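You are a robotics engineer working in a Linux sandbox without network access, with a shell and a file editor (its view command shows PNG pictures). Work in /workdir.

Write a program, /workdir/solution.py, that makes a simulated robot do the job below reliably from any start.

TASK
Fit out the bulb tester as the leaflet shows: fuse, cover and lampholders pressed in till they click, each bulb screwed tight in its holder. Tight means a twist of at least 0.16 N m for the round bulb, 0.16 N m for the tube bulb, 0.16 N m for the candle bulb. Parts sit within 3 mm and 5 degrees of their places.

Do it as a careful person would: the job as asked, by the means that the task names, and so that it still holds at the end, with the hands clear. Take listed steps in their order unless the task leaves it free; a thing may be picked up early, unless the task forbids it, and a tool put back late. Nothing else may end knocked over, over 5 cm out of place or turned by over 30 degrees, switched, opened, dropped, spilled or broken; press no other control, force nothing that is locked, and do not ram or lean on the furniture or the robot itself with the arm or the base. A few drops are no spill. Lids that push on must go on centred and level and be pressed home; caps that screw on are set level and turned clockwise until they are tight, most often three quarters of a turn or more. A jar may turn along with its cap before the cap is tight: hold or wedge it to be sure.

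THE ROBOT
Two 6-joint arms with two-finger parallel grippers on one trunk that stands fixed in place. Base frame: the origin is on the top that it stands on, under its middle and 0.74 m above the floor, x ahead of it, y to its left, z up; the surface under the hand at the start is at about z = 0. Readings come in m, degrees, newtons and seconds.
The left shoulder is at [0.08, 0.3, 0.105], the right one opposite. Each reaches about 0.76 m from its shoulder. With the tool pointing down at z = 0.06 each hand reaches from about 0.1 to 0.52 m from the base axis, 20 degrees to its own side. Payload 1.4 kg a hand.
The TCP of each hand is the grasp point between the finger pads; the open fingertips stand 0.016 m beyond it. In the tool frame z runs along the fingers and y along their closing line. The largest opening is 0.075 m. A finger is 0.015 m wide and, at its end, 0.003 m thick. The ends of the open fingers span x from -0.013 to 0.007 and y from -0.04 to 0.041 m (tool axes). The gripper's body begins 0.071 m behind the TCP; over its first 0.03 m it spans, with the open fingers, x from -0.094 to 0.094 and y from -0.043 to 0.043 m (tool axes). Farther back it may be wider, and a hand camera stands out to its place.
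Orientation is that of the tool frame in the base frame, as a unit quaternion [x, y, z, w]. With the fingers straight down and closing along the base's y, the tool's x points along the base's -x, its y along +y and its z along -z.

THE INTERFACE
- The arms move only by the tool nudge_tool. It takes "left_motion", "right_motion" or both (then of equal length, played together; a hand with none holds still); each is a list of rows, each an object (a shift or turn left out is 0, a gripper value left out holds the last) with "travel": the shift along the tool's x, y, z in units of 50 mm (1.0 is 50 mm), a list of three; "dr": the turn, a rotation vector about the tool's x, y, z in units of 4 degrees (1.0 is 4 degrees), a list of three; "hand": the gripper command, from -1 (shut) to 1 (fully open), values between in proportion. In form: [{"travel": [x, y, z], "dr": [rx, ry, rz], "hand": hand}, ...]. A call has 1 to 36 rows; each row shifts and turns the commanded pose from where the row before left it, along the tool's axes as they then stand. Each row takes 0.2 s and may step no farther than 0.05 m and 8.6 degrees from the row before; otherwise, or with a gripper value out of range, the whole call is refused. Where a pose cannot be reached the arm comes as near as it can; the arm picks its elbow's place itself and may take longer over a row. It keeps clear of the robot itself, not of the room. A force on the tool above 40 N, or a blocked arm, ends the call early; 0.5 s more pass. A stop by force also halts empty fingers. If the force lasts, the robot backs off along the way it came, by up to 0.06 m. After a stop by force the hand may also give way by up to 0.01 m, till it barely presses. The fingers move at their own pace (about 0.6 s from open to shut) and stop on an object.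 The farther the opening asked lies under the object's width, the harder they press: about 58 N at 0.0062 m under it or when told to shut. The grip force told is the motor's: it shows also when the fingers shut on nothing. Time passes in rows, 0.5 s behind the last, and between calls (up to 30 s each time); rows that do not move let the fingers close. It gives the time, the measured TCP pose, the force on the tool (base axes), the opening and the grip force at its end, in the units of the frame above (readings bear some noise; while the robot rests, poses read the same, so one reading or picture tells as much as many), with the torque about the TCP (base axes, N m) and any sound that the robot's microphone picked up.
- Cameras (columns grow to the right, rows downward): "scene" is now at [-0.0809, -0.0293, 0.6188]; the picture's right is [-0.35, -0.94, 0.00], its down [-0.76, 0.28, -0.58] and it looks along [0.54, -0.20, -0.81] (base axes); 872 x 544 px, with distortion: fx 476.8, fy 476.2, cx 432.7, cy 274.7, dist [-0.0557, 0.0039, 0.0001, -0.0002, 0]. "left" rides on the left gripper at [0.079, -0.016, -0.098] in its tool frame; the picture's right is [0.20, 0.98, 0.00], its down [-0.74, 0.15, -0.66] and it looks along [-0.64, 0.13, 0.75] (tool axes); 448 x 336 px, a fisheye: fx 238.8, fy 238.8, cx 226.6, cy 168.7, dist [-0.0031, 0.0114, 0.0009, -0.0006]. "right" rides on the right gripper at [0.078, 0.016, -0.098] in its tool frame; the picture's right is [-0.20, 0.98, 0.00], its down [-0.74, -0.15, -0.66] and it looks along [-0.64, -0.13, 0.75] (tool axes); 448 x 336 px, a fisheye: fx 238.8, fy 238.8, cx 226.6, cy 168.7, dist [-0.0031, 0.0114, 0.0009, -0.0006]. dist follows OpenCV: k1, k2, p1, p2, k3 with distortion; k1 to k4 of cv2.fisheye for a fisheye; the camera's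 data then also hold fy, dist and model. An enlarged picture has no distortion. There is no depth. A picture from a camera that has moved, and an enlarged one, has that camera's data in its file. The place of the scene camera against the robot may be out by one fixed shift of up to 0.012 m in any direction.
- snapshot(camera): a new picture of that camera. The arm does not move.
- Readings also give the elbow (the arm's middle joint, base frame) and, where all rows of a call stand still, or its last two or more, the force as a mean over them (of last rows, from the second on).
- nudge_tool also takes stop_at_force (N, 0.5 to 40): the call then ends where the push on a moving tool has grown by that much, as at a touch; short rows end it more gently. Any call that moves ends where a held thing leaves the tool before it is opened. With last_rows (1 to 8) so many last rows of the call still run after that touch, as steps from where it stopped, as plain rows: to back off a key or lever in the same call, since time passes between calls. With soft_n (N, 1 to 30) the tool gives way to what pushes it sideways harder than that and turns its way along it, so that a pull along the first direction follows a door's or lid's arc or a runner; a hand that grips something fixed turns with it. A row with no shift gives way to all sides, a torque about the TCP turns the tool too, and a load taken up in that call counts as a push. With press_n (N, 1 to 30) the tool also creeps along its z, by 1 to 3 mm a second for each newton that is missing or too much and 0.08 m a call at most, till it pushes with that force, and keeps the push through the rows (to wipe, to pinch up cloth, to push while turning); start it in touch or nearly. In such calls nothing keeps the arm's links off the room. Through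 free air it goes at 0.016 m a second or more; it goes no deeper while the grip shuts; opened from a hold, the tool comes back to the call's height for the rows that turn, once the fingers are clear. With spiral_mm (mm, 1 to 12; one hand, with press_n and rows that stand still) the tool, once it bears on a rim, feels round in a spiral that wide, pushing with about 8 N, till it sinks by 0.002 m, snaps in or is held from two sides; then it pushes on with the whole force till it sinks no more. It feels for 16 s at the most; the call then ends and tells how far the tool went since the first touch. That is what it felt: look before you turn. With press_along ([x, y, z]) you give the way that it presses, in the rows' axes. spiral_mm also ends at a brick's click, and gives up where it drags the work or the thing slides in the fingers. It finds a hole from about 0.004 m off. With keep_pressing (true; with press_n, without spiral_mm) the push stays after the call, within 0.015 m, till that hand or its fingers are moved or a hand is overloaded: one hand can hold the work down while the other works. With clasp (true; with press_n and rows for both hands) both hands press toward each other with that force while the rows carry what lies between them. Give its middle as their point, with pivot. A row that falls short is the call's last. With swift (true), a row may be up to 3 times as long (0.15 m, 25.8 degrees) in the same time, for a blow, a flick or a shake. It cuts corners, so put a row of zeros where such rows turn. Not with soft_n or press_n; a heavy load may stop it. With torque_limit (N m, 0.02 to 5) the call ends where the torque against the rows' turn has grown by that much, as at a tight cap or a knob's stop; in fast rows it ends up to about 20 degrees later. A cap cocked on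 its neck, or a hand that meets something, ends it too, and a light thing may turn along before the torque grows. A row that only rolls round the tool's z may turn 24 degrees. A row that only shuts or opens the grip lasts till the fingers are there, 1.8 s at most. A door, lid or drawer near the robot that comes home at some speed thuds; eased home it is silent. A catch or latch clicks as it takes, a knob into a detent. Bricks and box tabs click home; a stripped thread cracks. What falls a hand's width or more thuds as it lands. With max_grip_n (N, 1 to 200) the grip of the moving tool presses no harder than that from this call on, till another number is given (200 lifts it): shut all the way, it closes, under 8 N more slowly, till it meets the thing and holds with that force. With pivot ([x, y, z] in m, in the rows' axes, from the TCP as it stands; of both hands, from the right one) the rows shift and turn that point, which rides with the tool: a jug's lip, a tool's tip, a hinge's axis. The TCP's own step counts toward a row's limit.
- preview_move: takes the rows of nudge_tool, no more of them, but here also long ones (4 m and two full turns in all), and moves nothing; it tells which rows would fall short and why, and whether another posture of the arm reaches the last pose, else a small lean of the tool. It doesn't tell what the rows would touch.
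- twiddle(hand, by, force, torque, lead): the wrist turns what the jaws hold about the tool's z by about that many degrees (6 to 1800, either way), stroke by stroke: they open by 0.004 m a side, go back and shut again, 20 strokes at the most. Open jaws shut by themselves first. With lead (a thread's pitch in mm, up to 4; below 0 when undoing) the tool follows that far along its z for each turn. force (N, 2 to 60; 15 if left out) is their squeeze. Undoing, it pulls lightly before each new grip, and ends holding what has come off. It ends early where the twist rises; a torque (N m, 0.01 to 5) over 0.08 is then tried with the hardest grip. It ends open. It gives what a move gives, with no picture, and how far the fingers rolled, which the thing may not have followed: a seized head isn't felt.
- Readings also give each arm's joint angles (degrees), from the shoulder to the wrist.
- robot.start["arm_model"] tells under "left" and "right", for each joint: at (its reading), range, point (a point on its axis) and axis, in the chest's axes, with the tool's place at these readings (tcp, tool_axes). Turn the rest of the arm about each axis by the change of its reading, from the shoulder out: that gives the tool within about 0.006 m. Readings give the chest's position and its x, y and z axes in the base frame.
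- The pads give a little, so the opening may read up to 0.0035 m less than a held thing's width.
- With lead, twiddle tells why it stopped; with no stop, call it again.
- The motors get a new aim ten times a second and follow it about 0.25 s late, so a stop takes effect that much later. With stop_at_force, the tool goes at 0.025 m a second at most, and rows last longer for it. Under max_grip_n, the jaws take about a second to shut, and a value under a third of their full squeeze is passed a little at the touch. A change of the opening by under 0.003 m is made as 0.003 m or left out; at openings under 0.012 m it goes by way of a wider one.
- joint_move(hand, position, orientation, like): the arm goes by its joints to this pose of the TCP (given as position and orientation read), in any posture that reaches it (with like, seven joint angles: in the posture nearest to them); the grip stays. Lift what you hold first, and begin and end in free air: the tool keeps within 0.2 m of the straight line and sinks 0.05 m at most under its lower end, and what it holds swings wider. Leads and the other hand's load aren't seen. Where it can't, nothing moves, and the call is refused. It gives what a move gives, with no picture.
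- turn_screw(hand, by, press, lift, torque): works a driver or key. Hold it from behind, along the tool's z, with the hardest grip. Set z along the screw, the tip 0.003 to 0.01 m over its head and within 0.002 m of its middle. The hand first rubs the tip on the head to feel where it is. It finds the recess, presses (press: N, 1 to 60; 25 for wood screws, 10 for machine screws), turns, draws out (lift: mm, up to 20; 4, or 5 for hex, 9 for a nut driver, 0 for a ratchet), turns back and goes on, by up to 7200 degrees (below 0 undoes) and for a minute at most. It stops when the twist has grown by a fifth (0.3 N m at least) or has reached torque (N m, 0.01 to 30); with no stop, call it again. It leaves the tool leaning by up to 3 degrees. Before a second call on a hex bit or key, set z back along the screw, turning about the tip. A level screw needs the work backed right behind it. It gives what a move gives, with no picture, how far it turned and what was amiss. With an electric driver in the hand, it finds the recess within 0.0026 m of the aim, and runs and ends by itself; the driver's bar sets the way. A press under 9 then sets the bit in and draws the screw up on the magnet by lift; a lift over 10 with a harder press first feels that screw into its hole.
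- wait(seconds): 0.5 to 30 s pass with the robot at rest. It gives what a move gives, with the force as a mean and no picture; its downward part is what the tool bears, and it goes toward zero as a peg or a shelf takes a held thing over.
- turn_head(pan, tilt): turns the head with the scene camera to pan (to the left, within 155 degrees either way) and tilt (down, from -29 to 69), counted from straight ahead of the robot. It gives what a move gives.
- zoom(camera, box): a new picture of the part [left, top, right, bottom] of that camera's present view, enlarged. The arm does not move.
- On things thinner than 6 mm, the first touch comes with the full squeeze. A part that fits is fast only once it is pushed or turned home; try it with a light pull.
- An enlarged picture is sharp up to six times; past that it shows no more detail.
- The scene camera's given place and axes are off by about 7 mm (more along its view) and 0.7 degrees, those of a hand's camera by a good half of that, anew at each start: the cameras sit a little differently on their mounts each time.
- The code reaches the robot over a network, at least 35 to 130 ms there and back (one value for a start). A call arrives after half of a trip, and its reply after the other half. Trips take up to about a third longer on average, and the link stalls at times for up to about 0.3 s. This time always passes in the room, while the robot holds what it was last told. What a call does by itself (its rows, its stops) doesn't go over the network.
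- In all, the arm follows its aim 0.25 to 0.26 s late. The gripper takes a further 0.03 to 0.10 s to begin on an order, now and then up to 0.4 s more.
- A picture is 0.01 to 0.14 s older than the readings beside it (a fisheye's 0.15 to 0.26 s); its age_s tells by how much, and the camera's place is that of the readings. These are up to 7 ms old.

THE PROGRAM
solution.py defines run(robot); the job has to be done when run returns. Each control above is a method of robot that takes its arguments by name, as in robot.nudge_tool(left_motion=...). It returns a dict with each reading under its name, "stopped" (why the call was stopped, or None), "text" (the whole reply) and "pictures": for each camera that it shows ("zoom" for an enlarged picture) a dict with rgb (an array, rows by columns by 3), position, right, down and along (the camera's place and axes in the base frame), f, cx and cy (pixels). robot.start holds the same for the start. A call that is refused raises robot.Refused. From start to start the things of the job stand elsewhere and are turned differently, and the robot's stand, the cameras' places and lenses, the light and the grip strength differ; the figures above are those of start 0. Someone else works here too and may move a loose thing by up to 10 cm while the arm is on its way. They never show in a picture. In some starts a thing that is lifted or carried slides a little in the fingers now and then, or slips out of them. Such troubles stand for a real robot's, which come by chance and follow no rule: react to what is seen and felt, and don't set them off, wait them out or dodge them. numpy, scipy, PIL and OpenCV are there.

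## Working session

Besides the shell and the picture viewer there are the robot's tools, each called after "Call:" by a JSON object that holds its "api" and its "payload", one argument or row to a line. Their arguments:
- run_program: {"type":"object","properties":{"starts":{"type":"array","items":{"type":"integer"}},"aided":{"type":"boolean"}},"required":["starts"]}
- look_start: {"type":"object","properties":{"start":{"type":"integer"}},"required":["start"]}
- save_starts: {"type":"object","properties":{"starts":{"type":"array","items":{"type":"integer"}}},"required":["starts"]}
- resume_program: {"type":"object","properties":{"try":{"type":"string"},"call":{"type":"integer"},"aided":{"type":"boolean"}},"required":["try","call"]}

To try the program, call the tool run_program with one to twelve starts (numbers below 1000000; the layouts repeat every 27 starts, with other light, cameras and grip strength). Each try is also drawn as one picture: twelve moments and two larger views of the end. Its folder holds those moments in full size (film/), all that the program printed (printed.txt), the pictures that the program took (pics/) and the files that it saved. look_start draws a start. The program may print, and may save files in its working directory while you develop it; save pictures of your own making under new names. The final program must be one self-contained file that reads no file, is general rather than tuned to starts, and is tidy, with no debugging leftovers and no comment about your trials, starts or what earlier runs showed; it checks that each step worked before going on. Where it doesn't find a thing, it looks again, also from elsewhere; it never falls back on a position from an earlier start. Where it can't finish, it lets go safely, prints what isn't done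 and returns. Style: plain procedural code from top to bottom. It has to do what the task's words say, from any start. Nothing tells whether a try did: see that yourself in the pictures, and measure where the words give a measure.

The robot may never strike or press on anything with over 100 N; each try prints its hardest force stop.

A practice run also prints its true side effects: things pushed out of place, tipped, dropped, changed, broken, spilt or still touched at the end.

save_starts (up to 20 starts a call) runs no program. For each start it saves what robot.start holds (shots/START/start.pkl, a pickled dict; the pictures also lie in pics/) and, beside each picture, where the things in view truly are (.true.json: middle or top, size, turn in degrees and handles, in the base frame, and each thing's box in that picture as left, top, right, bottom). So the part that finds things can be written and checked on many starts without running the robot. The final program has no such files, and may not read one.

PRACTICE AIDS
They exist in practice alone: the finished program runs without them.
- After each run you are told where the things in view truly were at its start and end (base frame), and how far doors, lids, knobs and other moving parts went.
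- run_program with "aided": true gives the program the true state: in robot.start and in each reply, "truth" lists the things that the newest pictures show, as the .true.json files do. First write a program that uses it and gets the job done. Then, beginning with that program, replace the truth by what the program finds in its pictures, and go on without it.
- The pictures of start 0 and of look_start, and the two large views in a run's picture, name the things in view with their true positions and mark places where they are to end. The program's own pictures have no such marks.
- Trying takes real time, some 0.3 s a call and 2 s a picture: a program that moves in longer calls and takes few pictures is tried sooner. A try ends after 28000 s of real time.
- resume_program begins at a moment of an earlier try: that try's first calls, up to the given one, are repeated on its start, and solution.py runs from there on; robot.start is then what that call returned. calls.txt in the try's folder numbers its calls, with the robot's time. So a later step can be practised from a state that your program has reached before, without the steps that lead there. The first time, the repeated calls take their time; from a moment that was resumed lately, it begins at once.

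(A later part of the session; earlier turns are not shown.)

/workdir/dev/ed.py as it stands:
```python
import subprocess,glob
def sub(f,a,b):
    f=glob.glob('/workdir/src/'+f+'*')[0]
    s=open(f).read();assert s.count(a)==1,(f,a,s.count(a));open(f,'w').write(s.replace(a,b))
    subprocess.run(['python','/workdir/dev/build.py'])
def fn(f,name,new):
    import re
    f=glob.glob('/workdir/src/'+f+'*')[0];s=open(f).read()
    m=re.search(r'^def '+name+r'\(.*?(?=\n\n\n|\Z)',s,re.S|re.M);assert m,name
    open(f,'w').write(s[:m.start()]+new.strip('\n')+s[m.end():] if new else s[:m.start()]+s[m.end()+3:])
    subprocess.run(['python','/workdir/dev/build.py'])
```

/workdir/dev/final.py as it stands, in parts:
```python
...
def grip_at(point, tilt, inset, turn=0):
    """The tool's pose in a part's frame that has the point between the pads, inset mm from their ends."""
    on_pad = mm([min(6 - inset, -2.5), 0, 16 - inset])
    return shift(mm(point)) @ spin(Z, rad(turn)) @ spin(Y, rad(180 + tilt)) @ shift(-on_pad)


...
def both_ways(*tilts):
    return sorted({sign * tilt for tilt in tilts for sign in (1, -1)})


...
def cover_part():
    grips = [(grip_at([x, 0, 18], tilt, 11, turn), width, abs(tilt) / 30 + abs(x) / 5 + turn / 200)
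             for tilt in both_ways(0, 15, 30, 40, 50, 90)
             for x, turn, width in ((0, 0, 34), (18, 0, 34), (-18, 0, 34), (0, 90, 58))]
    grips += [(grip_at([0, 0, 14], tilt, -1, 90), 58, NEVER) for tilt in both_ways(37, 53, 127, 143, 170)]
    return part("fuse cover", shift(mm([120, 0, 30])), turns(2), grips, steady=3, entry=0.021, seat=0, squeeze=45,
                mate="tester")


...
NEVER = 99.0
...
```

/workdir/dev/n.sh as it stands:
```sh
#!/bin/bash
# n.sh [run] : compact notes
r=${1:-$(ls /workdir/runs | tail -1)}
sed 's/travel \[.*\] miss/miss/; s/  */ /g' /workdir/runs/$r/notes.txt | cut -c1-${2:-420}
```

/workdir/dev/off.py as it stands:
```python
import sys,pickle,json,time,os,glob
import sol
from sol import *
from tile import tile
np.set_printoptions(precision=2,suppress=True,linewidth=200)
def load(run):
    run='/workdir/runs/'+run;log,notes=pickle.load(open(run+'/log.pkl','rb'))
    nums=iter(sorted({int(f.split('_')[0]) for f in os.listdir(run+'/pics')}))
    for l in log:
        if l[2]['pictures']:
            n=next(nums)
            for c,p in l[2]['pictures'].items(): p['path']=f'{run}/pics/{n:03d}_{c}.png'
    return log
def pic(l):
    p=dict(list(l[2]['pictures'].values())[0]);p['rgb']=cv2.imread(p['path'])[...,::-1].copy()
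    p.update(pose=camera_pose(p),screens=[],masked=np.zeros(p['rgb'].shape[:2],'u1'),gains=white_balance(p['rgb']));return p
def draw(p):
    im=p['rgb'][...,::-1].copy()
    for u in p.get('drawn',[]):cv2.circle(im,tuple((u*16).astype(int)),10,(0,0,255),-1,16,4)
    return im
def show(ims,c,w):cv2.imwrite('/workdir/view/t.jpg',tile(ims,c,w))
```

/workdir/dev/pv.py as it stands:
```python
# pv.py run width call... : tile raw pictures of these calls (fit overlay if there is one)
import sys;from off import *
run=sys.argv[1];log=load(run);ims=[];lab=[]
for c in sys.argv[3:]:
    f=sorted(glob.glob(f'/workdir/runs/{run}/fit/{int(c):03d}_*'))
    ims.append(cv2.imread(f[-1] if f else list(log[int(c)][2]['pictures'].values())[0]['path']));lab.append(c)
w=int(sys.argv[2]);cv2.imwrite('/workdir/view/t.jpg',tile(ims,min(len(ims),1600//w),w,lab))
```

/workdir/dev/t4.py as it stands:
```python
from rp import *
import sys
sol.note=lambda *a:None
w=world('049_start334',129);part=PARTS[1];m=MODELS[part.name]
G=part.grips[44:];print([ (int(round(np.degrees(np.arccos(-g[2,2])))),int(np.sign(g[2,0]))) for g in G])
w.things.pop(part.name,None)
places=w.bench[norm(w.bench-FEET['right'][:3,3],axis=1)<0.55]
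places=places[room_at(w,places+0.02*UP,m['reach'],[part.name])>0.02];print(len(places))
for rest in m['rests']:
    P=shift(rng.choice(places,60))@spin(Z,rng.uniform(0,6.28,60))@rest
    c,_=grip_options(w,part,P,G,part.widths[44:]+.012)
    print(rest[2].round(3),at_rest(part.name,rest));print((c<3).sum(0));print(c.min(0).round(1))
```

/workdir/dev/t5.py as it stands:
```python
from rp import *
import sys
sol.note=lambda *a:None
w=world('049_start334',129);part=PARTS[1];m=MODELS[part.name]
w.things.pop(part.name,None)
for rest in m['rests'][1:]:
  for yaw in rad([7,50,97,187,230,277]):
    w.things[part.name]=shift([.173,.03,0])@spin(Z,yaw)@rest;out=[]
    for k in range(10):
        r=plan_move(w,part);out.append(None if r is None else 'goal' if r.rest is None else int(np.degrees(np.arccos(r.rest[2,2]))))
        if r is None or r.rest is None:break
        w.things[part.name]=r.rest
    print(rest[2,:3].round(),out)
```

```bash
cd /workdir/dev && python - <<'E'
from ed import *
sub('f','grip_at([0, 0, 14], tilt, -1, 90), 58, NEVER) for tilt in both_ways(37, 53, 127, 143, 170)]','grip_at([0, 0, 14], tilt, -3, 90), 58, NEVER) for tilt in both_ways(43, 47, 133, 137, 170)]')
E
export OMP_NUM_THREADS=1; python t4.py; python t5.py; ./n.sh 049_start328 200 | sed -n '/^\[83 /,/^\[95 /p' | cut -c1-200; cat > t6.py <<'E'
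from off import *
log=load('049_start328')
for i in range(83,96):
    r=log[i][2]
    if 'right_position' in r:print(i,np.array(r['right_position'])*1000,r['right_force'],r['right_gripper_width'],[(t['centre'],t['yaw']) for t in r.get('truth') or [] if t['name']=='cartridge fuse'])
E
python t6.py; python pv.py 049_start328 530 79 83 103
```

```text
[(170, -1), (137, -1), (133, -1), (47, -1), (43, -1), (43, 1), (47, 1), (133, 1), (137, 1), (170, 1)]
478
[0. 0. 1. 0.] True
[ 0  0  0 25 32 16  0  0  0  0]
[99.  99.  99.   0.4  0.1  1.6 99.  99.  99.  99. ]
[-0.    1.    0.    0.02] True
[ 0 12 13  9  0 16 21  5  0  0]
[99.   0.2  0.1  1.2 99.   0.2  0.1  1.2 99.  99. ]
[-1.    0.    0.    0.03] True
[0 0 0 0 0 0 0 0 0 0]
[99. 99. 99. 99. 99. 99. 99. 99. 99. 99.]
[-0.    0.   -1.    0.03] True
[35 12  0  0  0  0  0 29 33 45]
[ 0.1  1.7 99.  99.  99.  99.  99.   0.4  0.1  0. ]
[-0.  1.  0.] [90, 0, 'goal']
[-0.  1.  0.] [90, 0, 'goal']
[-0.  1.  0.] [90, 0, 'goal']
[-0.  1.  0.] [90, 0, 'goal']
[-0.  1.  0.] [0, 'goal']
[-0.  1.  0.] [0, 'goal']
[-1.  0.  0.] [90, 0, 'goal']
[-1.  0.  0.] [90, 0, 'goal']
[-1.  0.  0.] [90, 0, 'goal']
[-1.  0.  0.] [90, 0, 'goal']
[-1.  0.  0.] [0, 'goal']
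[-1.  0.  0.] [0, 'goal']
[-0.  0. -1.] [90, 0, 'goal']
[-0.  0. -1.] [180, 90, 90, 0, 'goal']
[-0.  0. -1.] [180, 90, 90, 0, 'goal']
[-0.  0. -1.] [90, 90, 0, 'goal']
[-0.  0. -1.] [180, 90, 0, 'goal']
[-0.  0. -1.] [180, 90, 0, 'goal']
[83 151s r368] inspect hand cartridge fuse 0.707 0.707 0.974 191 65.7 False
[83 151s r368] hand sees cartridge fuse [-0.27 0.02 0.17] [ 0.93 -0.7 2.37]
[84 154s r370] miss [ 0.96 -0.63 4.93] [-0.06 -0.59 0.24]
[85 156s r371] miss [-0.17 0.71 -8.05] [-0.07 0.85 -0.31]
[86 157s r372] miss [-0.51 -0.07 1.87] [-0.15 -0.01 -0.09]
[87 159s r373] miss [ 1.94 -1.82 -0.47] [-0.02 -0.1 0.08]
[88 160s r374] miss [-2.61 0.73 -0.79] [0.03 0.41 0.17]
[89 161s r375] miss [-1.6 1.14 3.02] [ 0.34 -0.05 -0.18]
[90 162s r376] miss [ 1.87 -0.38 1.34] [-0.09 -0.64 -0.1 ]
[91 164s r377] miss [ 0.25 -0.6 0.17] [-0.13 -0.23 -0.17]
[92 165s r378] miss [ 0.79 -0.3 -5.95] [0.1 0.29 0.5 ]
[93 167s r379] miss [-1.23 -0.05 -0.5 ] [ 0.15 0.83 -0.08]
[94 169s r381] jaws 0 0 None
[94 169s r381] SETBACK fit_part the grip on the cartridge fuse missed
[97 173s r384] miss [-0.65 1.64 6.42] [-0.1 -0.37 -0.18]
[97 173s r384] SAVED 97
[97 173s r385] awkward cartridge fuse 3.46 [2.13] 10.1 at [ -3.46 0.01 -17.53] y up -0.000878
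[97 173s r386] plan cartridge fuse stop 30 cost 4.68 1.17 0.445 tilts [29.53 29.53] [-1. -1.]
[97 173s r386] path [26. 50. 50. 50. 50. 50. 50. 50. 50. 50. 50. 50. 39.] 25.8
[98 180s r391] miss [ 0.14 -2.62 -7.96] [-0.05 0.46 0.2 ]
[101 181s r396] inspect scene cartridge fuse 0.788 0.788 0.935 201 91 False
[101 181s r396] MOVED cartridge fuse
[102 181s r399] inspect scene cartridge fuse 0.797 0.797 0.944 203 93.4 False
[103 181s r401] inspect hand cartridge fuse 0.781 0.781 1 212 83.3 False
[103 181s r401] hand sees cartridge fuse [-12.27 8.12 1.08] [ 0.25 -0.55 0.13]
[103 181s r403] awkward cartridge fuse 1.63 [0.3] 38 at [-4.17 -4.34 -0.12] y up -0.00128
[103 181s r404] plan cartridge fuse stop 13 cost 4.51 1.19 0.609 tilts [26.06 11.08] [1. 1.]
[103 181s r404] path [36. 36. 36. 32. 31. 33. 38. 45. 50. 50. 50. 50. 40.] 31
[104 191s r409] miss [ 0.3 1.71 -2.04] [0.17 0.12 0.28]
[107 192s r412] inspect hand cartridge fuse 0.93 0.93 0.874 187 72.1 False
[107 192s r412] hand sees cartridge fuse [6.49 4.48 2.03] [-0.04 -0.76 0.5 ]
[107 192s r414] awkward cartridge fuse 1.33 [0.16] 37.7 at [-3.89 -4.47 -0.05] y up -0.0254
[107 192s r414] plan cartridge fuse stop 26 cost 4.43 1.04 0.658 tilts [23.77 8.83] [1. 1.]
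[107 192s r415] path [30. 50. 50. 50. 50. 50. 50. 50. 50. 50. 50. 50. 43.] 30
[108 197s r417] miss [ 0.3 -2.58 1.58] [-0.04 -0.14 -0.27]
[111 198s r422] inspect hand cartridge fuse 0.919 0.919 0.944 203 68.6 False
[111 198s r422] hand sees cartridge fuse [ 0.08 -2.24 1.14] [ 0.22 0.21 -0.16]
[112 201s r424] miss [0.71 2.07 1.15] [ 0.35 -0.16 0.41]
[113 202s r425] miss [-0.23 0.78 2.45] [ 0.04 -0.14 0.02]
[114 204s r426] miss [ 0.67 -0.39 -3.09] [ 0.06 -0.06 0.02]
[115 205s r427] miss [-0.43 0.08 -0.84] [-0. 0.1 0.08]
[116 207s r428] miss [-0.15 -0.72 -2.62] [-0.06 0.26 0.11]
[117 208s r428] miss [-0.67 0.06 -0.39] [ 0.22 0.17 -0.27]
[118 210s r430] jaws 36.9 39.7 None
[119 211s r432] miss [-1.47 -1.06 3.4 ] [-0.23 0.28 -0.32]
[120 211s r433] held 0.99 100 [ 0.12 -0.03 -0.45] [-0.26 -0. 0.27]
[120 211s r434] path [25. 49. 50. 50. 50. 50. 50. 50. 50. 50. 50. 50. 34.] 23.1
[121 216s r439] miss [ 0.96 -0.76 -1.42] [ 0.02 -0.36 -0.07]
[122 218s r441] miss [ 1.46 -0.29 0.76] [-0.18 -0.06 0.17]
[123 219s r442] miss [-0.11 -0.38 -0.1 ] [-0.06 -0.04 0.05]
[123 219s r442] lower [0.11 0.38 0.84] strain [ 0.74 -0.95 -5.98] F [0.4 1.3 0. ]
[124 220s r443] miss [-0.88 0.24 -2.34] [-0.13 0.18 0.05]
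[124 220s r443] lower [ 0.88 -0.24 -1.33] strain [-0.95 -1.44 -6.05] F [ 0.8 -1.2 2.9]
[125 221s r444] miss [-0.99 0.62 -4.09] [-0. 0.21 0.15]
[125 221s r444] lower [ 0.99 -0.62 -1.74] strain [-2.62 -0.54 -8.42] F [ 1.6 -0.1 9.1]
[126 222s r446] miss [-0.86 0.15 -1.92] [ 0.56 0.32 -0.13]
[126 222s r446] lower [ 0.86 -0.15 -1.78] strain [ -3.74 0.51 -10. ] F [-0.6 0.2 6.2]
[129 226s r449] miss [ 1.17 -0.76 4.06] [-0.25 -0.53 -0.09]
[129 226s r449] plan cartridge fuse stop 1 cost 1.23 0.703 0.532 tilts [1.48 0. ] [-1. -1.]
[130 228s r451] path [30. 50. 50. 50. 50. 50. 50. 50. 50. 50. 50. 50. 43.] 30.4
[131 233s r454] miss [ 0.3 -0.41 -3.03] [ 0.29 0.27 -0.19]
[134 234s r458] inspect hand cartridge fuse 0.897 0.897 0.986 212 101 False
[134 234s r458] hand sees cartridge fuse [ 1.05 -0.48 -1.65] [1.54 0.23 0.14]
[135 237s r459] miss [-1.06 0.24 0.55] [ 0.17 -0.09 0.06]
[136 239s r460] miss [ 0.46 -0.8 -0.15] [-0.04 0.04 0.07]
[137 240s r461] miss [-0.15 0.72 -0.45] [-0.06 0.03 0.17]
[138 242s r463] jaws 8.7 41 None
[139 244s r465] miss [0.09 0.08 3.76] [-0.42 -0.12 0.17]
[140 244s r465] held 0.975 115 [ 0.63 -0.03 -0.52] [0. 0.35 0.04]
[140 244s r466] path [21. 46. 50. 50. 50. 50. 50. 50. 50. 50. 50. 50. 27.] 16.4
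[141 248s r470] miss [ 1.1 0.21 -6.79] [-0.21 0.55 -0.16]
[142 249s r472] miss [-0.02 0.29 -0.33] [-0.17 0.04 -0.16]
[143 249s r473] trim 0.916 206 [-0.22 -0.47 -0.79] [-0.12 -0.04 -0.1 ]
[144 249s r474] held 0.934 185 [ 0.58 0.15 -0.85] [-0.32 0.62 -0.06]
[145 252s r476] miss [-0.92 -0.1 -1.86] [-0.08 -0.13 -0.04]
[146 253s r477] miss [0.77 1.27 6.81] [ 0.52 -0.48 0.05]
[147 254s r478] miss [-2.29 -0.56 0.85] [0.1 0.3 0.06]
[148 256s r480] miss [0.29 0.25 0.53] [ 0.19 -0.1 0.06]
[149 257s r480] miss [1.28 0.07 0.06] [ 0.1 -0.31 0.17]
[149 257s r480] lower [-1.28 -0.07 6.9 ] strain [-1.8 0.92 -1.75] F [ 1.6 0.7 -0.3]
[150 258s r481] miss [ 0.01 0.35 -1.91] [ 0.01 0.09 -0.05]
[150 258s r481] lower [-0.01 -0.35 4.31] strain [ 0.51 0.81 -1.6 ] F [3.1 0.9 1.5]
[151 259s r482] miss [ 0.91 -0.29 -1.91] [ 0.12 0.05 -0.15]
[151 259s r482] lower [-0.91 0.29 1.72] strain [-0.71 1.45 -3.51] F [ 2.4 -0.8 3.1]
[152 260s r483] miss [ 0.83 0.08 -4.04] [-0.05 0.23 -0.04]
[152 260s r483] lower [-0.83 -0.08 1.26] strain [ 1.13 0.5 -5.41] F [ 1.6 -0.4 3.7]
[153 261s r484] miss [ 0.53 -0.4 -4. ] [-0.05 0.24 -0.04]
[153 261s r484] lower [-0.53 0.4 0.76] strain [ 1.89 0.95 -9.49] F [ 1.3 -0.6 5.8]
[154 262s r486] miss [ 0.52 0.56 -0.79] [0.01 0.09 0.06]
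[154 262s r486] lower [-0.52 -0.56 0.61] strain [ 2.1 0.04 -10. ] F [ 1.3 -0.4 3.2]
[155 264s r488] press 12 63.6
[156 267s r491] nudge {} F [-2.5 -0.6 -2.3] M [0.02 0.02 0.05] open 8.7 40.9 ['heard: snap']
[156 267s r491] press 20 snap 63.7
[156 267s r491] set in cartridge fuse [-1.43 0.65 1.69]
[159 271s r495] miss [-0.9 0.11 -2.14] [-0.14 0.55 0.15]
[159 271s r495] DONE cartridge fuse
[159 271s r495] SAVED 159
[159 271s r495] plan fuse cover stop 1 cost 2.23 0.433 1.79 tilts [29.96 30. ] [-1. -1.]
[159 271s r495] path [39. 39. 39. 50. 50. 50. 50. 50. 50. 50. 50. 50. 27.] 16.7
[160 276s r498] miss [-1.37 0.32 -0.06] [ 0.58 -0.05 0.01]
[163 278s r508] inspect hand fuse cover 0.672 0.914 0.99 95 43.7 False
[163 278s r508] cover face 0 48
[163 278s r508] hand sees fuse cover [-0.53 -0.22 -0.14] [ 0.44 0.28 -0.05]
[164 282s r510] miss [ 0.55 -0.96 -2.6 ] [-0.04 0.06 -0.03]
[165 283s r511] miss [ 0.51 0.75 -0.13] [-0.25 0.06 -0.12]
[166 285s r512] miss [-0.26 -0.27 -0.51] [-0.42 0.1 -0.29]
[167 286s r514] jaws 57.4 39.8 None
[168 288s r516] miss [1.28 0.85 5.59] [ 0.29 -0.6 0.04]
[169 288s r517] held 1 52 [ 0.13 0.06 -0.08] [-0.4 0.13 -0.24]
[169 288s r519] path [ 6. 28. 29. 50. 50. 50. 30. 50. 50. 50. 50. 50. 44.] 6.29
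[170 294s r526] miss [ 0.95 1.11 -4.99] [ 0.32 0.32 -0.17]
[170 294s r526] INJECT fuse cover [ 310.49 -169.56 89.28]
[173 299s r530] SETBACK fit_part the fuse cover slipped out of the fingers
[175 302s r531] SAVED 175
[175 302s r531] path [48. 48. 48. 26. 34. 50. 50. 50. 50. 50. 50. 50. 50.] 26.3
[176 309s r537] miss [-1.7 -0.77 1.34] [-0.34 0.04 -0.23]
[177 309s r553] FREE FIT 0.385 37 1 33 [ 513.46 -199.35 17.54] 0.0251
[177 309s r553] inspect scene fuse cover 0.105 0.105 0.385 37 14.2 False
[180 315s r559] overview -25 0.936 863
[181 315s r576] inspect scene fuse cover 0.914 0.981 1 96 38.4 False
[181 315s r576] cover face 0.292 48
[181 315s r576] vs truth whila [0 3 0] roubu [0 7 0] blala [ 0 4 -1] tubbu [3 7 1] brola [1 5 0] canbu [2 6 0] carfu [ 1 6 -1] fusco [1 5 0] leale [ 3 7 -2] bulbl [3 6 0] fuscr [3 6 0]
[181 315s r581] awkward fuse cover 0.776 [0.44] 27.9 at [ 3.78 2.55 13.9 ] y up -0.00602
[181 315s r582] plan fuse cover stop 62 cost 7.47 0.193 0.0451 tilts [5.66 5.66] [-1. -1.]
[181 315s r582] path [50. 50. 50. 50. 50. 50. 50. 50. 50. 50. 50. 50. 30.] 20
[182 332s r590] miss [-2.62 1.26 -3.2 ] [-0.47 0.55 0.43]
[185 333s r596] inspect hand fuse cover 0.81 0.866 1 96 28.6 False
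[185 333s r596] hand sees fuse cover [-0.34 -0.59 -0.33] [ 0.2 -0.74 -0.28]
[186 336s r599] miss [ 0.47 -1.19 -0.21] [-0.18 -0.08 0.05]
[187 338s r600] miss [ 0.34 -0.29 0.06] [-0.15 -0.02 0.04]
[188 340s r601] miss [-1.38 -1.15 -0.75] [-0.18 0.13 0.04]
[189 341s r603] miss [1.68 0.55 1.8 ] [ 0.45 -0.18 -0.12]
[190 342s r604] miss [0.63 1.48 1.22] [ 0.1 -0.24 0.05]
[191 343s r605] miss [-0.47 0.41 0.38] [-0.01 -0.02 -0.12]
[192 345s r608] jaws 27 39.7 None
[193 347s r610] miss [-1.26 -0.13 2.13] [ 0.03 0.24 -0.13]
[194 347s r611] held 0.983 58 [0.49 0.22 0.02] [ 0.1 -0.29 -0.36]
[194 347s r612] path [ 7. 32. 43. 46. 50. 50. 50. 50. 48. 49. 50. 48. 33.] 6.56
[195 352s r622] miss [ 1.27 1.87 -3.72] [-0.35 -0.61 0.03]
[196 354s r625] miss [-0.74 -1.65 -1.76] [-0.36 0.25 -0.08]
[197 355s r626] miss [0.56 0.34 1.15] [0.25 0.24 0.18]
[197 355s r626] lower [-0.56 -0.34 2.1 ] strain [-1.48 -2.1 -6.95] F [-0.3 -0.2 -0.3]
[198 356s r628] miss [-0.89 -0.46 -0.86] [0.1 0.3 0.04]
[198 356s r628] lower [ 0.89 0.46 -1.54] strain [ 0.43 0.12 -5.75] F [ 0.1 -0.8 0.5]
[199 357s r629] miss [-0.91 -0.2 -4.07] [-0.19 0.05 0.29]
[199 357s r629] lower [ 0.91 0.2 -1.97] strain [-1.9 -1.16 -6.64] F [ 0.7 -0.6 3.8]
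[200 358s r631] miss [-0.08 -0.84 -3.54] [-0.17 0.07 -0.07]
[200 358s r631] lower [ 0.08 0.84 -2.18] strain [ -2.88 -1.06 -10. ] F [1.2 0.5 9.2]
[201 359s r632] miss [-0.08 -0.62 -0.13] [-0.25 0.29 -0.08]
[201 359s r632] lower [ 0.08 0.62 -2.23] strain [ -2.14 -2.6 -10. ] F [0.3 0.7 5.8]
[204 363s r637] miss [0.27 0.93 3.32] [ 0.07 -0.2 -0.11]
[204 363s r638] plan fuse cover stop 1 cost 5.74 1.43 4.3 tilts [39.56 50. ] [ 1. -1.]
[204 363s r638] path [19. 43. 50. 50. 50. 46. 43. 43. 44. 47. 50. 41. 19.] 10.5
[205 368s r643] miss [-3.19 1.09 -2.75] [ 0.33 0.51 -0.15]
[208 370s r648] inspect hand fuse cover 0.825 0.825 0.99 95 38.9 False
[208 370s r648] hand sees fuse cover [-1.25 0.72 -1.32] [ 0.33 -0.07 -0.09]
[209 373s r651] miss [ 0.45 -0.67 -0.49] [ 0.23 0.12 -0.28]
[210 374s r653] miss [ 0.83 0.05 -0.05] [-0.12 -0.11 0.27]
[211 376s r655] miss [-0.48 0.85 0.35] [-0.07 0.07 0.34]
[212 378s r657] jaws 57.4 40.1 None
[213 379s r660] miss [1.49 0.04 0.44] [ 0.01 -0.4 0.07]
[214 379s r661] held 1 43 [ 0.64 0.16 -0.35] [-0.18 -0.89 -0.11]
[214 379s r662] path [22. 39. 50. 50. 50. 50. 50. 50. 50. 50. 50. 50. 26.] 15.3
[215 386s r673] miss [-0.58 -2.46 -5.57] [-0.42 0.42 0.26]
[216 388s r676] miss [-0.16 -0.33 -1.03] [-0.12 0.1 -0.21]
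[217 388s r678] trim 0.829 228 [ 0.99 1.01 -0.71] [0.08 0.09 0.02]
[218 388s r680] held 0.986 73 [-0.41 -0.16 0.51] [-0.67 0.04 -0.44]
[219 390s r683] miss [0.51 0.63 0.74] [ 0.21 -0.45 -0.47]
[220 391s r686] miss [0.01 0.72 3.36] [-0.04 0. 0.3 ]
[221 392s r688] miss [ 1.65 -0.29 3.1 ] [ 0.12 -0.21 0.2 ]
[222 394s r690] miss [-0.72 -0.54 -0.72] [ 0.05 0.26 -0.15]
[223 395s r691] miss [-0.5 -0.05 -4.44] [ 0.07 0.1 -0.03]
[223 395s r691] lower [ 0.5 0.05 26.66] strain [-0.72 -0.32 -0.5 ] F [ 0.7 -0.6 -1. ]
[224 396s r693] miss [-0. 0.44 -1.76] [0.12 0.23 0.03]
[224 396s r693] lower [ 0. -0.44 23.92] strain [-0.88 0.12 -4.96] F [0.1 0.2 0.5]
[225 397s r695] miss [-0.47 -0.55 -0.52] [ 0.1 0.16 -0.17]
[225 397s r695] lower [ 0.47 0.55 19.93] strain [-0.36 1.06 -6.76] F [-0.8 -0.8 1.1]
[226 398s r697] miss [ 0.13 -0.32 1.08] [-0.4 -0.04 -0.13]
[226 398s r697] lower [-0.13 0.32 14.36] strain [-1.32 -0.5 -7.3 ] F [-0.3 -0.3 0.6]
[227 399s r699] miss [ 0.72 -0.52 0.2 ] [ 0.08 -0.23 0.3 ]
[227 399s r699] lower [-0.72 0.52 9.66] strain [-0.62 -0.55 -6.2 ] F [ 1.2 0.4 -0.2]
[228 400s r702] miss [-1.56 -0.58 -2.44] [ 0.05 0.52 -0.11]
[228 400s r702] lower [1.56 0.58 7.6 ] strain [ 0.64 -1.33 -5.96] F [-1.9 0.1 1. ]
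[229 401s r705] miss [-2.38 0.48 -4.08] [-0.46 0.98 -0.07]
[229 401s r705] lower [ 2.38 -0.48 7.18] strain [-3.13 -2. -8.53] F [0. 0.6 1.7]
[230 402s r707] miss [-1.96 -0.84 -1.36] [-0.4 0.89 -0.09]
[230 402s r707] lower [1.96 0.84 6.88] strain [ -6.14 -0.33 -10. ] F [-0.3 -0.8 1.7]
[231 408s r717] WIGGLED [-0.12 1.74 2.93]
[232 411s r723] press 12 55.9
[233 416s r735] press 20 55.8
[233 416s r735] set in fuse cover [0.22 0. 2.39]
[236 420s r742] miss [-3.19 -0.61 1.34] [-0.21 -0.05 0.17]
[236 420s r742] plan fuse cover stop 1 cost 0.583 0.281 0.301 tilts [0.17 0. ] [ 1. -1.]
[237 422s r744] path [ 8. 32. 50. 50. 50. 50. 50. 50. 50. 50. 50. 50. 30.] 7.72
[238 427s r748] miss [ 1.43 1.12 -8.22] [-0.49 0.66 -0.42]
[241 428s r753] inspect hand fuse cover 0.111 0.823 0.979 94 29.8 False
[241 428s r753] cover face 0 48
[241 428s r753] hand sees fuse cover [ 1.26 1.13 -1.37] [-0.57 -0.59 -0.76]
[242 430s r755] miss [-0.45 -0.34 -1.12] [-0.5 -0.22 -0.37]
[243 432s r756] miss [ 1.11 -0.13 3.44] [ 0.49 -0.57 0.21]
[244 433s r757] miss [-0.06 -0.23 2.87] [ 0.45 -0.06 0.11]
[245 434s r759] miss [0.45 0.73 1.21] [ 0.26 0.11 -0.14]
[246 436s r761] miss [-1.09 -0.26 -4.78] [ 0.03 0.45 -0.13]
[247 437s r763] miss [1.49 0.59 2.76] [-0.28 -0.29 0.13]
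[248 438s r764] miss [-1.47 -0.2 -1.23] [-0.19 0.53 0.13]
[249 440s r766] miss [-0.2 -0.75 -0.94] [-0.1 0.14 0.02]
[250 441s r769] jaws 33.4 39.4 None
[251 444s r774] press 12 60.9
[252 446s r780] press 20 60.8
[253 450s r787] nudge {} F [-0.4 0.5 -2.5] M [ 0. -0.12 0. ] open 33.4 40.1 ['heard: snap']
[253 450s r787] press 28 snap 59.5
[256 454s r792] miss [-1.8 -0.96 -0.35] [-0.14 0.55 -0.1 ]
[256 454s r792] DONE fuse cover
[256 454s r792] SAVED 256
[256 454s r793] plan white lampholder stop 1 cost 0.644 0.172 0.472 tilts [14.79 15. ] [-1. -1.]
[256 454s r794] path [25. 48. 50. 50. 50. 50. 50. 50. 50. 50. 50. 48. 23.] 14.1
< truncated lines 249-429 >
...155] screw 230 7.21 False [(0.102, 9.0, 0)]
[405 720s r1162] miss [-0.4 2.01 0.69] [ 0.73 -0.03 0.06]
[406 722s r1163] miss [-0.98 -0.08 -0.05] [ 0.09 0.39 -0.05]
[407 724s r1164] jaws 45.6 27.8 None
[408 731s r1173] nudge {'torque_limit': 0.22} F [0.3 2.9 2.4] M [-0.11 0.03 0.07] open 45.6 29.1 []
[408 731s r1173] screw 460 4.77 False [(0.1, 140.0, 1)]
[411 742s r1179] miss [-0.68 1.96 1.39] [ 0.61 -0.01 0.18]
[412 743s r1180] miss [-0.49 0.28 0.16] [ 0.19 0.27 -0.05]
[413 745s r1182] jaws 45.6 28.7 None
[414 754s r1191] nudge {'torque_limit': 0.22} F [0.2 1. 1. ] M [-0.03 -0.01 0.04] open 45.6 28.7 []
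[414 754s r1191] screw 690 2.27 False [(0.097, -89.0, 1)]
[417 764s r1198] miss [-0.1 0.81 0.04] [0.5 0.01 0.07]
[418 766s r1200] jaws 44.5 28.2 None
[419 775s r1209] nudge {'torque_limit': 0.22} F [-0.8 -0.9 0.3] M [-0.04 -0.03 -0.16] open 44.5 28.5 ['stopped in row 32 (right hand): the torque grew by the amount asked; the commanded pose is now th
[420 777s r1211] miss [-0.07 0.38 -0.17] [ 0.01 0.01 -1.99]
[421 779s r1212] miss [ 0. -0.2 0.08] [ 0.15 0.03 -0.69]
[422 780s r1214] miss [ 0.03 0.27 -0.2 ] [ 0.11 -0.06 0.07]
[423 782s r1215] miss [ 0.04 -0.13 0.14] [-0.11 0.01 -0.39]
[424 784s r1217] miss [0.15 0.57 0.01] [-0.15 0.19 0.38]
[425 785s r1218] miss [ 0.03 -0.25 0.04] [ 0.08 -0.1 -1.22]
[426 787s r1220] miss [ 0.94 -0.42 -0.14] [-0.28 0.18 -1.52]
[426 787s r1220] twists [0.2 0.24 0.27 0.27 0.24 0.5 0.78]
[426 787s r1220] screw 905 0.341 True [(0.095, 56.0, 0)]
[429 797s r1227] miss [0.17 0.28 1.81] [ 0.32 -0.56 0.09]
[430 799s r1228] miss [-0.87 0.45 2.69] [-0.01 -0.16 -0.03]
[431 799s r1229] trim 0.882 75 [ 1.44 -0.04 -0.63] [-0.08 -0.01 -0.2 ]
[432 799s r1230] bulb at [ 0.1 0.97 -0.05] 0.986 0.986 71
[432 799s r1230] DONE round bulb
[432 799s r1230] SAVED 432
[432 799s r1231] awkward tube bulb 1.67 [1.04] 29 at [ 2.01 -0.03 83.14] y up 0.00167
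[432 799s r1232] plan tube bulb stop 17 cost 3.76 0.425 0.262 tilts [33.09 32.75] [-1. -1.]
[433 804s r1235] path [11. 34. 50. 50. 50. 50. 50. 50. 50. 50. 50. 50. 41.] 11
[435 813s r1241] miss [-6.3 -5.79 -5.1 ] [ 0.08 0.68 -0.13]
[438 814s r1244] inspect hand tube bulb 0.885 0.885 0.966 170 57.4 False
[438 814s r1244] hand sees tube bulb [ 0.57 -4.01 0.97] [-0.45 -0.01 -0.26]
[439 817s r1246] miss [0.49 0.35 5.72] [-0.32 -0.7 -0.04]
[440 819s r1247] miss [-0.82 -0.38 -6.2 ] [ 0.13 0.76 -0.1 ]
[441 820s r1248] miss [ 0.92 -0.1 0.49] [-0. 0.02 -0.05]
[442 822s r1249] miss [2.22 1.12 0.77] [ 0.29 -0.52 0.13]
[443 823s r1250] miss [-2.57 -0.04 0.46] [-0.27 0.4 -0. ]
[444 824s r1251] miss [-0.34 -0.7 1.9 ] [-0.25 -0.13 -0.03]
[445 826s r1252] miss [ 0.54 -0.5 0.03] [ 0.01 -0.01 0.04]
[446 828s r1253] jaws 27.4 28.1 None
[447 830s r1255] miss [ 0.59 -0.05 1.34] [-0. -0.28 0.05]
[448 830s r1256] held 1 75 [-0.86 -0.25 0.09] [-0.28 0.97 -0.41]
[448 830s r1256] path [12. 38. 50. 41. 37. 39. 50. 50. 50. 50. 50. 50. 34.] 11.9
[449 834s r1260] miss [-0.6 -2.38 -1.8 ] [ 0.45 -0.07 -0.11]
[450 835s r1261] miss [-0.68 1.68 -1.98] [ 0.27 0.41 -0.03]
[451 836s r1262] miss [-0.26 0.16 0.54] [-0.21 0.17 0.23]
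[451 836s r1262] lower [ 0.26 -0.16 2.94] strain [-7.75 0.68 -9.14] F [-1.2 0.7 0.6]
[452 837s r1263] miss [-0.05 -0.42 -2.86] [-0.22 -0. 0.21]
[452 837s r1263] lower [0.05 0.42 1.3 ] strain [-7.64 -0.6 -8.56] F [0.1 0.8 1.1]
[453 838s r1264] miss [ 0.17 -0.49 -2.86] [ 0.32 -0.03 -0.36]
[453 838s r1264] lower [-0.17 0.49 0.99] strain [ -7.52 -1.59 -10. ] F [ 1.7 -0.4 4.6]
[454 839s r1265] miss [ 0.44 -0.19 -0.16] [ 0.21 -0.2 -0.14]
[454 839s r1265] lower [-0.44 0.19 0.87] strain [ -7.21 -2.15 -10. ] F [-0.2 0.3 2.7]
[457 844s r1268] miss [-1.63 -1.03 6.51] [-0.39 -0.58 0.05]
[457 844s r1268] plan tube bulb stop 1 cost 1.58 0.328 1.25 tilts [19.5 70. ] [ 1. -1.]
[457 844s r1269] path [27. 50. 50. 50. 50. 50. 50. 50. 50. 50. 50. 50. 30.] 20.9
[458 852s r1273] miss [ 1.33 -0.16 -8.3 ] [ 0.62 0.61 -0.72]
[461 853s r1276] inspect hand tube bulb 0.943 0.943 0.909 209 92.6 False
[461 853s r1276] hand sees tube bulb [ 5.47 -0.31 1.83] [ 0.16 -0.06 1.38]
[462 856s r1278] miss [-1.45 -0.64 0.96] [0.02 0.08 0.35]
[463 857s r1279] miss [-1.44 -0.66 -2.48] [0.15 0.06 0.44]
[464 858s r1280] miss [ 1.35 -0.07 4.67] [-0.3 -0.42 -0.55]
[465 860s r1281] miss [ 0.65 -0.43 2.83] [-0.15 -0.3 -0.16]
[466 861s r1281] miss [0.16 0.16 0.73] [0.03 0.1 0.03]
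[467 862s r1282] miss [-2.02 0.98 -8.26] [0.4 0.82 0.32]
[468 864s r1283] miss [ 0.66 -0.34 1.6 ] [ 0.02 -0.14 0.06]
[469 866s r1285] jaws 27.4 29.1 None
[470 868s r1287] miss [ 0.02 -0.54 7.23] [-0.36 -0.67 -0.19]
[471 868s r1288] held 0.872 143 [ 0.76 -0.04 0.9 ] [-0.08 0.48 0.22]
[471 868s r1288] path [21. 46. 50. 50. 50. 50. 50. 50. 50. 50. 50. 50. 26.] 15
[472 874s r1293] miss [-0.13 4.4 -0.26] [-0.14 0.28 -0.02]
[473 875s r1294] miss [-0.08 1.46 0.84] [ 0.13 0.12 -0.21]
[474 875s r1295] trim 0.993 135 [-0.3 -1.51 -0.08] [ 0.07 -0.01 -0.01]
[475 875s r1296] held 0.904 254 [-0.17 0.08 0.22] [-0. -0.24 0.01]
[476 878s r1298] miss [ 0.7 0.2 -0.12] [-0.14 -0.11 0.22]
[477 879s r1299] miss [-0.54 -0.09 -0.02] [-0.08 -0.26 0.23]
[477 879s r1299] lower [ 0.54 0.09 17.64] strain [-0.47 0.17 -5.13] F [0.9 0.1 0.8]
[478 880s r1300] miss [-0.23 0.51 -0.5 ] [ 0.18 -0.02 -0.14]
[478 880s r1300] lower [ 0.23 -0.51 13.64] strain [-2.31 -0.23 -5.12] F [1.6 1.7 1. ]
[479 881s r1301] miss [-0.24 0.32 0.92] [ 0.09 -0.07 -0.2 ]
[479 881s r1301] lower [ 0.24 -0.32 8.22] strain [-2.3 0.88 -5.57] F [-0.1 -0.5 0.4]
[480 882s r1303] miss [ 0.67 -0.21 -3.35] [-0.26 0.51 -0.01]
[480 882s r1303] lower [-0.67 0.21 7.07] strain [-2.65 0.98 -4.58] F [-0.3 -2.9 4.3]
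[481 883s r1304] miss [-0.53 -0.62 -3.82] [-0.73 0.75 0.05]
[481 883s r1304] lower [0.53 0.62 6.39] strain [-0.91 0.29 -7.97] F [-2.3 -2.5 3.6]
[482 884s r1306] miss [-0.87 -1.11 -2.8 ] [-0.73 0.48 -0.02]
[482 884s r1306] lower [0.87 1.11 6.63] strain [ -2.4 -0.57 -10. ] F [-1.6 -1.9 1.8]
[482 884s r1306] set in tube bulb [1.4 1.91 6.75]
[485 888s r1309] miss [-1.86 -1.92 -2.18] [ 0.04 0.26 -0.19]
[485 888s r1309] stroke 240 0
[485 888s r1309] way in 0 3 17.5
[486 890s r1311] path [19. 35. 49. 38. 50. 50. 50. 50. 50. 50. 50. 38. 23.] 18.1
[487 896s r1314] miss [ 2.9 5.31 -5.5 ] [ 0.73 0.57 -0.71]
[488 896s r1316] trim 0.835 106 [-0.57 -0.88 0.19] [ 0.05 -0.06 -0.08]
[489 896s r1317] bulb at [0.34 0.1 6.84] 1.22 0.926 151
[490 900s r1319] miss [0.58 0.74 1.62] [ 0.6 0.41 -0.4 ]
[491 901s r1320] miss [-0.92 -1.78 -0.02] [-0.16 0.1 0.1 ]
[492 902s r1321] miss [-1.39 -0.12 0.65] [-0.06 0.07 0.24]
[493 903s r1321] miss [-0.39 -0.5 0.94] [-0.14 -0.28 -0.23]
[494 905s r1323] jaws 27.7 28.8 None
[495 914s r1333] nudge {'torque_limit': 0.22} F [0.1 0.9 2. ] M [-0.03 -0.06 0.06] open 27.7 28.4 []
[496 915s r1334] nudge {'torque_limit': 0.22} F [1. 0. 2.] M [-0.02 -0.02 0.05] open 27.7 28.7 []
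[496 915s r1334] screw 235 4.92 False [(0.106, -24.0, 0)]
[499 925s r1340] miss [-0.05 -0.85 1.09] [ 0.04 -0.05 0.1 ]
[500 927s r1342] jaws 27.7 28.4 None
[501 935s r1352] nudge {'torque_limit': 0.22} F [1. 1.7 2.9] M [-0.12 0.12 0.05] open 27.7 28.4 []
[502 936s r1353] nudge {'torque_limit': 0.22} F [0.4 1. 3.1] M [-0.16 0.05 0.03] open 27.7 28.7 []
[502 936s r1353] screw 470 2.72 False [(0.104, 101.0, 0)]
[505 946s r1361] miss [ 0.07 -0.55 1.42] [-0.1 -0.15 -0. ]
[506 948s r1363] jaws 27.7 28.8 None
[507 957s r1374] nudge {'torque_limit': 0.22} F [3.4 3.4 2.5] M [-0.1 0.13 0.05] open 27.7 28.8 []
[508 958s r1375] nudge {'torque_limit': 0.22} F [ 0.6 -0.6 1.9] M [-0.08 -0.09 0.03] open 27.7 28.3 []
[508 958s r1375] screw 705 0.671 False [(0.103, -133.0, 0)]
[511 968s r1382] miss [ 0.11 -1.02 1.09] [ 0.26 -0.1 -0.13]
[512 970s r1384] jaws 27.4 28.1 None
[513 978s r1395] nudge {'torque_limit': 0.22} F [-1.5 0.4 1.6] M [-0.07 0.08 -0.13] open 27.4 28.8 ['stopped in row 30 (right hand): the torque grew by the amount asked; the commanded pose is now the 
[514 979s r1397] miss [-0.05 -0.09 -0.08] [ 0.01 0.01 -2.14]
[515 981s r1399] miss [-0.32 0.38 -0.09] [-0.08 0.08 -0.72]
[516 982s r1401] miss [-0.04 0.1 0.05] [0.08 0.18 0.03]
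[517 984s r1403] miss [ 0.05 -0.11 -0.01] [ 0.11 -0.07 0.04]
[518 986s r1405] miss [ 0.17 -0.49 0.2 ] [-0.13 0.26 -0.03]
[519 987s r1407] miss [-0.2 0.19 0.12] [ 0.04 0.07 -0.07]
[520 989s r1409] miss [ 0.1 -0.05 -0.05] [-0.11 -0.26 -0.6 ]
[521 990s r1411] miss [ 0. -0.11 -0. ] [ 0.04 0.05 -0.65]
[522 992s r1413] miss [ 0.03 0.39 -0.21] [-0.07 0.37 -0.35]
[522 992s r1413] twists [0.16 0.19 0.25 0.29 0.29 0.26 0.34 0.45 0.53]
[522 992s r1413] screw 910 0 True [(0.101, 28.0, 0)]
[525 1002s r1420] miss [0.96 0.77 1.31] [-0.11 -0.16 -0.23]
[526 1003s r1421] miss [-0.22 -0.15 -0.74] [-0.17 0.08 -0.23]
[527 1005s r1422] miss [-0.87 0.37 0.88] [-0.07 -0.16 0.25]
[528 1005s r1424] trim 0.875 140 [ 0.94 0.44 -0.23] [-0.02 0.13 0. ]
[529 1005s r1426] bulb at [ 0.29 -0.29 -0.74] 0.924 0.973 142
[529 1005s r1426] DONE tube bulb
[529 1005s r1426] SAVED 529
[529 1005s r1426] plan candle bulb stop 1 cost 1.26 0.227 1.03 tilts [22.32 60. ] [ 1. -1.]
[529 1005s r1426] path [18. 30. 47. 34. 50. 50. 50. 50. 50. 50. 50. 48. 26.] 18.1
[531 1016s r1433] miss [-5.91 -0.85 -3.22] [ 0.51 -0.45 -0.9 ]
[534 1017s r1437] inspect hand candle bulb 0.963 0.963 0.867 208 85.5 False
[534 1017s r1437] hand sees candle bulb [-1.13 -1.75 0.61] [ 0.74 0.85 -0.62]
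[535 1021s r1439] miss [ 0.5 -0.37 0.27] [-0.23 -0.45 0.01]
[536 1022s r1440] miss [0.4 0.93 0.76] [-0.19 -0.24 0.48]
[537 1024s r1441] miss [ 0.92 -0.41 1.13] [-0.02 0.01 0.04]
[538 1026s r1443] jaws 34.6 28.8 None
[539 1028s r1444] miss [-0.33 0.19 1.85] [ 0.05 0.14 -0.1 ]
[540 1028s r1445] held 0.887 172 [ 1.38 -0.09 1.18] [0.12 0.56 0.18]
[540 1028s r1446] path [25. 47. 50. 50. 50. 50. 50. 50. 46. 44. 50. 50. 26.] 15
[541 1034s r1452] miss [ 4.16 2.51 -2.37] [-0.94 -0.1 0.08]
[542 1036s r1453] miss [ 0.6 -0.41 0.16] [ 0.16 0.14 -0.18]
[543 1036s r1454] trim 0.957 154 [-0.3 -1.04 -0.56] [-0.04 -0.09 0. ]
[544 1036s r1457] held 0.744 218 [-0.19 -0.1 0.46] [-0.5 -1.95 -0.96]
[545 1040s r1461] miss [0.31 0.89 1.5 ] [ 0.13 0.49 -0.43]
[546 1040s r1462] trim 0.933 167 [-0.2 -0. 0.24] [-0.05 -0.13 -0.09]
[547 1040s r1467] held 0.78 230 [ 0.01 -0.02 0.02] [ 0. -0.09 -0.01]
[548 1045s r1472] miss [-0.32 -0.33 -0.6 ] [-0.06 -0.13 0.24]
[549 1046s r1473] miss [-1.12 0.34 -0.92] [-0.1 -0.21 0.37]
[549 1046s r1473] lower [ 1.12 -0.34 19.01] strain [ 0.35 -0.06 -4.92] F [0.4 1.2 0.2]
[550 1047s r1474] miss [0.18 0.69 0.11] [ 0.12 -0.06 0.1 ]
[550 1047s r1474] lower [-0.18 -0.69 14.4 ] strain [-1.57 0.97 -5.84] F [1. 0.7 1.1]
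[551 1048s r1475] miss [ 0.07 -0.83 0.02] [ 0.21 -0.07 -0.06]
[551 1048s r1475] lower [-0.07 0.83 9.89] strain [-0.15 1.99 -5.7 ] F [-0.3 -1.2 0.7]
[552 1049s r1476] miss [-0.17 0.48 -1.69] [ 0.01 0.06 -0.06]
[552 1049s r1476] lower [ 0.17 -0.48 7.07] strain [-0.23 -0.44 -5.66] F [0.5 0.3 2.5]
[553 1050s r1477] miss [-0.68 -0.54 -4.29] [-0.27 0.45 -0.16]
[553 1050s r1477] lower [0.68 0.54 6.86] strain [-0.66 1.39 -7.33] F [-3.9 -1.2 5.2]
[554 1051s r1478] miss [-0.75 -0.89 -2.66] [-0.54 0.68 -0.38]
[554 1051s r1478] lower [0.75 0.89 6.72] strain [ -1.75 -0.14 -10. ] F [-1.9 -0.3 3.1]
[555 1052s r1479] miss [-0.43 -1.34 0.09] [-0.39 0.63 -0.35]
[555 1052s r1479] lower [0.43 1.34 6.62] strain [ -2.39 -1.29 -10. ] F [-1.7 -1. 2.2]
[555 1052s r1479] set in candle bulb [1.04 1.77 6.71]
[558 1057s r1482] miss [-1.58 -0.83 0.08] [-0.26 -0.27 -0.28]
[558 1057s r1482] stroke 235 0
[558 1057s r1482] way in 0 3 17.5
[559 1058s r1484] path [19. 37. 50. 50. 39. 50. 50. 50. 50. 50. 50. 33. 22.] 17.7
[560 1066s r1489] miss [ 0.62 1.13 -3.91] [ 0.36 0.88 -0.92]
[561 1066s r1489] trim 0.981 152 [-0.74 1.43 0.22] [-0.02 0.02 0.14]
[562 1066s r1490] bulb at [0.68 0.44 7.74] 1.04 0.957 132
[563 1069s r1492] miss [0.52 1.3 1.27] [0.27 0.09 0.15]
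[564 1070s r1493] miss [-1.86 -0.91 0.27] [0.14 0.38 0.04]
[565 1071s r1494] miss [ 0.15 -0.69 0.28] [-0.09 -0.27 0.06]
[566 1073s r1496] jaws 35.3 28.8 None
[567 1082s r1506] nudge {'torque_limit': 0.22} F [0.3 0.3 2.4] M [-0.01 0.05 0.04] open 35.3 28.8 []
[567 1082s r1506] screw 230 5.16 False [(0.11, -19.0, 1)]
[570 1092s r1513] miss [1.92 0.08 1.31] [ 0.06 -0.19 0.16]
[571 1094s r1514] miss [ 0.53 -0.16 0.35] [ 0.09 -0.1 -0.2 ]
[572 1096s r1515] jaws 35.3 28 None
[573 1104s r1524] nudge {'torque_limit': 0.22} F [0.3 1.3 2.6] M [-0.11 0.04 0.05] open 35.3 28 []
[573 1104s r1524] screw 460 2.92 False [(0.108, 112.0, 1)]
[576 1114s r1531] miss [0.93 0.74 1. ] [ 0.18 -0.15 -0.57]
[577 1115s r1532] miss [-0.25 0.5 -0.74] [ 0.01 0.04 -0.2 ]
[578 1117s r1534] jaws 35.7 28.6 None
[579 1125s r1540] nudge {'torque_limit': 0.22} F [3.1 1.8 1.7] M [-0.01 0.04 0.02] open 35.7 29.3 []
[579 1125s r1540] screw 690 1.35 False [(0.106, -117.0, 0)]
[582 1135s r1546] miss [1.12 0.56 0.17] [ 0.21 -0.11 0.52]
[583 1137s r1547] miss [0.15 0.43 0.1 ] [ 0. 0.03 -0.46]
[584 1139s r1549] jaws 35 28.7 None
[585 1147s r1558] nudge {'torque_limit': 0.22} F [-1.3 -0.8 0. ] M [-0.01 0.01 -0.15] open 35 28.7 ['stopped in row 33 (right hand): the torque grew by the amount asked; the commanded pose is now the 
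[586 1148s r1560] miss [-0. -0.11 -0.07] [-0.15 -0.02 -2.08]
[587 1150s r1561] miss [-0.1 -0.07 -0.11] [ 0.16 -0.03 -0.28]
[588 1152s r1563] miss [-0.09 0.26 0.08] [-0.09 -0.15 -0.46]
[589 1153s r1565] miss [ 0.41 -0. 0.07] [-0.05 0.27 -0.55]
[590 1155s r1567] miss [ 0.1 -0.22 -0.13] [-0.09 -0.15 -0.69]
[591 1157s r1569] miss [ 0.51 -0.07 -0.01] [ 0.26 0.29 -1.54]
[591 1157s r1569] twists [0.21 0.22 0.25 0.39 0.51 0.79]
[591 1157s r1569] screw 910 0 True [(0.104, 26.0, 0)]
[594 1167s r1576] miss [-0.54 0.02 1.22] [ 0.02 -0.3 0.53]
[595 1169s r1577] miss [-0.4 0.2 2.34] [-0.11 -0.19 -0.09]
[596 1169s r1578] trim 0.966 141 [ 0.78 -1.39 -0.53] [ 0.02 0.02 -0.2 ]
[597 1169s r1580] bulb at [-0.09 0.13 0.19] 0.599 1 129
[597 1169s r1580] DONE candle bulb
[597 1169s r1580] path [17. 28. 40. 43. 50. 50. 50. 50. 50. 50. 50. 50. 50.] 17.2
[598 1176s r1584] miss [ 1.3 -0.33 0.14] [-0.5 -0.18 -0.53]
84 [ 627.9 -287.3   56.6] [2.0, 0.2, -0.4] 0.0502 [([0.638, -0.317, 0.005], 29.0)]
85 [ 635.8 -296.9   58.1] [1.0, -0.6, 1.1] 0.0502 [([0.638, -0.317, 0.005], 29.0)]
86 [ 636.2 -296.1   47.9] [-1.8, 0.0, 0.1] 0.0502 [([0.638, -0.317, 0.005], 29.0)]
87 [ 639.3 -300.9   40.4] [-2.1, -0.2, 0.0] 0.0502 [([0.638, -0.317, 0.005], 29.0)]
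88 [ 643.8 -303.6   40.9] [-1.9, -0.1, 0.3] 0.0502 [([0.638, -0.317, 0.005], 29.0)]
89 [ 642.8 -304.    37. ] [2.4, 0.5, 1.1] 0.0502 [([0.638, -0.317, 0.005], 29.0)]
90 [ 639.4 -302.4   38.5] [-0.2, -1.3, 0.7] 0.0502 [([0.638, -0.318, 0.005], 30.0)]
91 [ 641.  -302.2   39.8] [2.0, -0.6, 0.0] 0.0502 [([0.638, -0.318, 0.005], 30.0)]
92 [ 645.1 -308.1   37.7] [-1.5, 0.5, 0.3] 0.0502 [([0.638, -0.318, 0.005], 30.0)]
93 [ 647.1 -308.4   32.5] [0.4, 0.1, 0.5] 0.0502 [([0.632, -0.307, 0.005], 29.0)]
94 [ 646.9 -308.8   30. ] [-1.5, -0.5, -1.1] 0.0 [([0.632, -0.307, 0.005], 29.0)]
95 [ 647.5 -305.9   29.4] [-5.0, -0.6, -0.8] 0.0 [([0.632, -0.307, 0.005], 29.0)]
```

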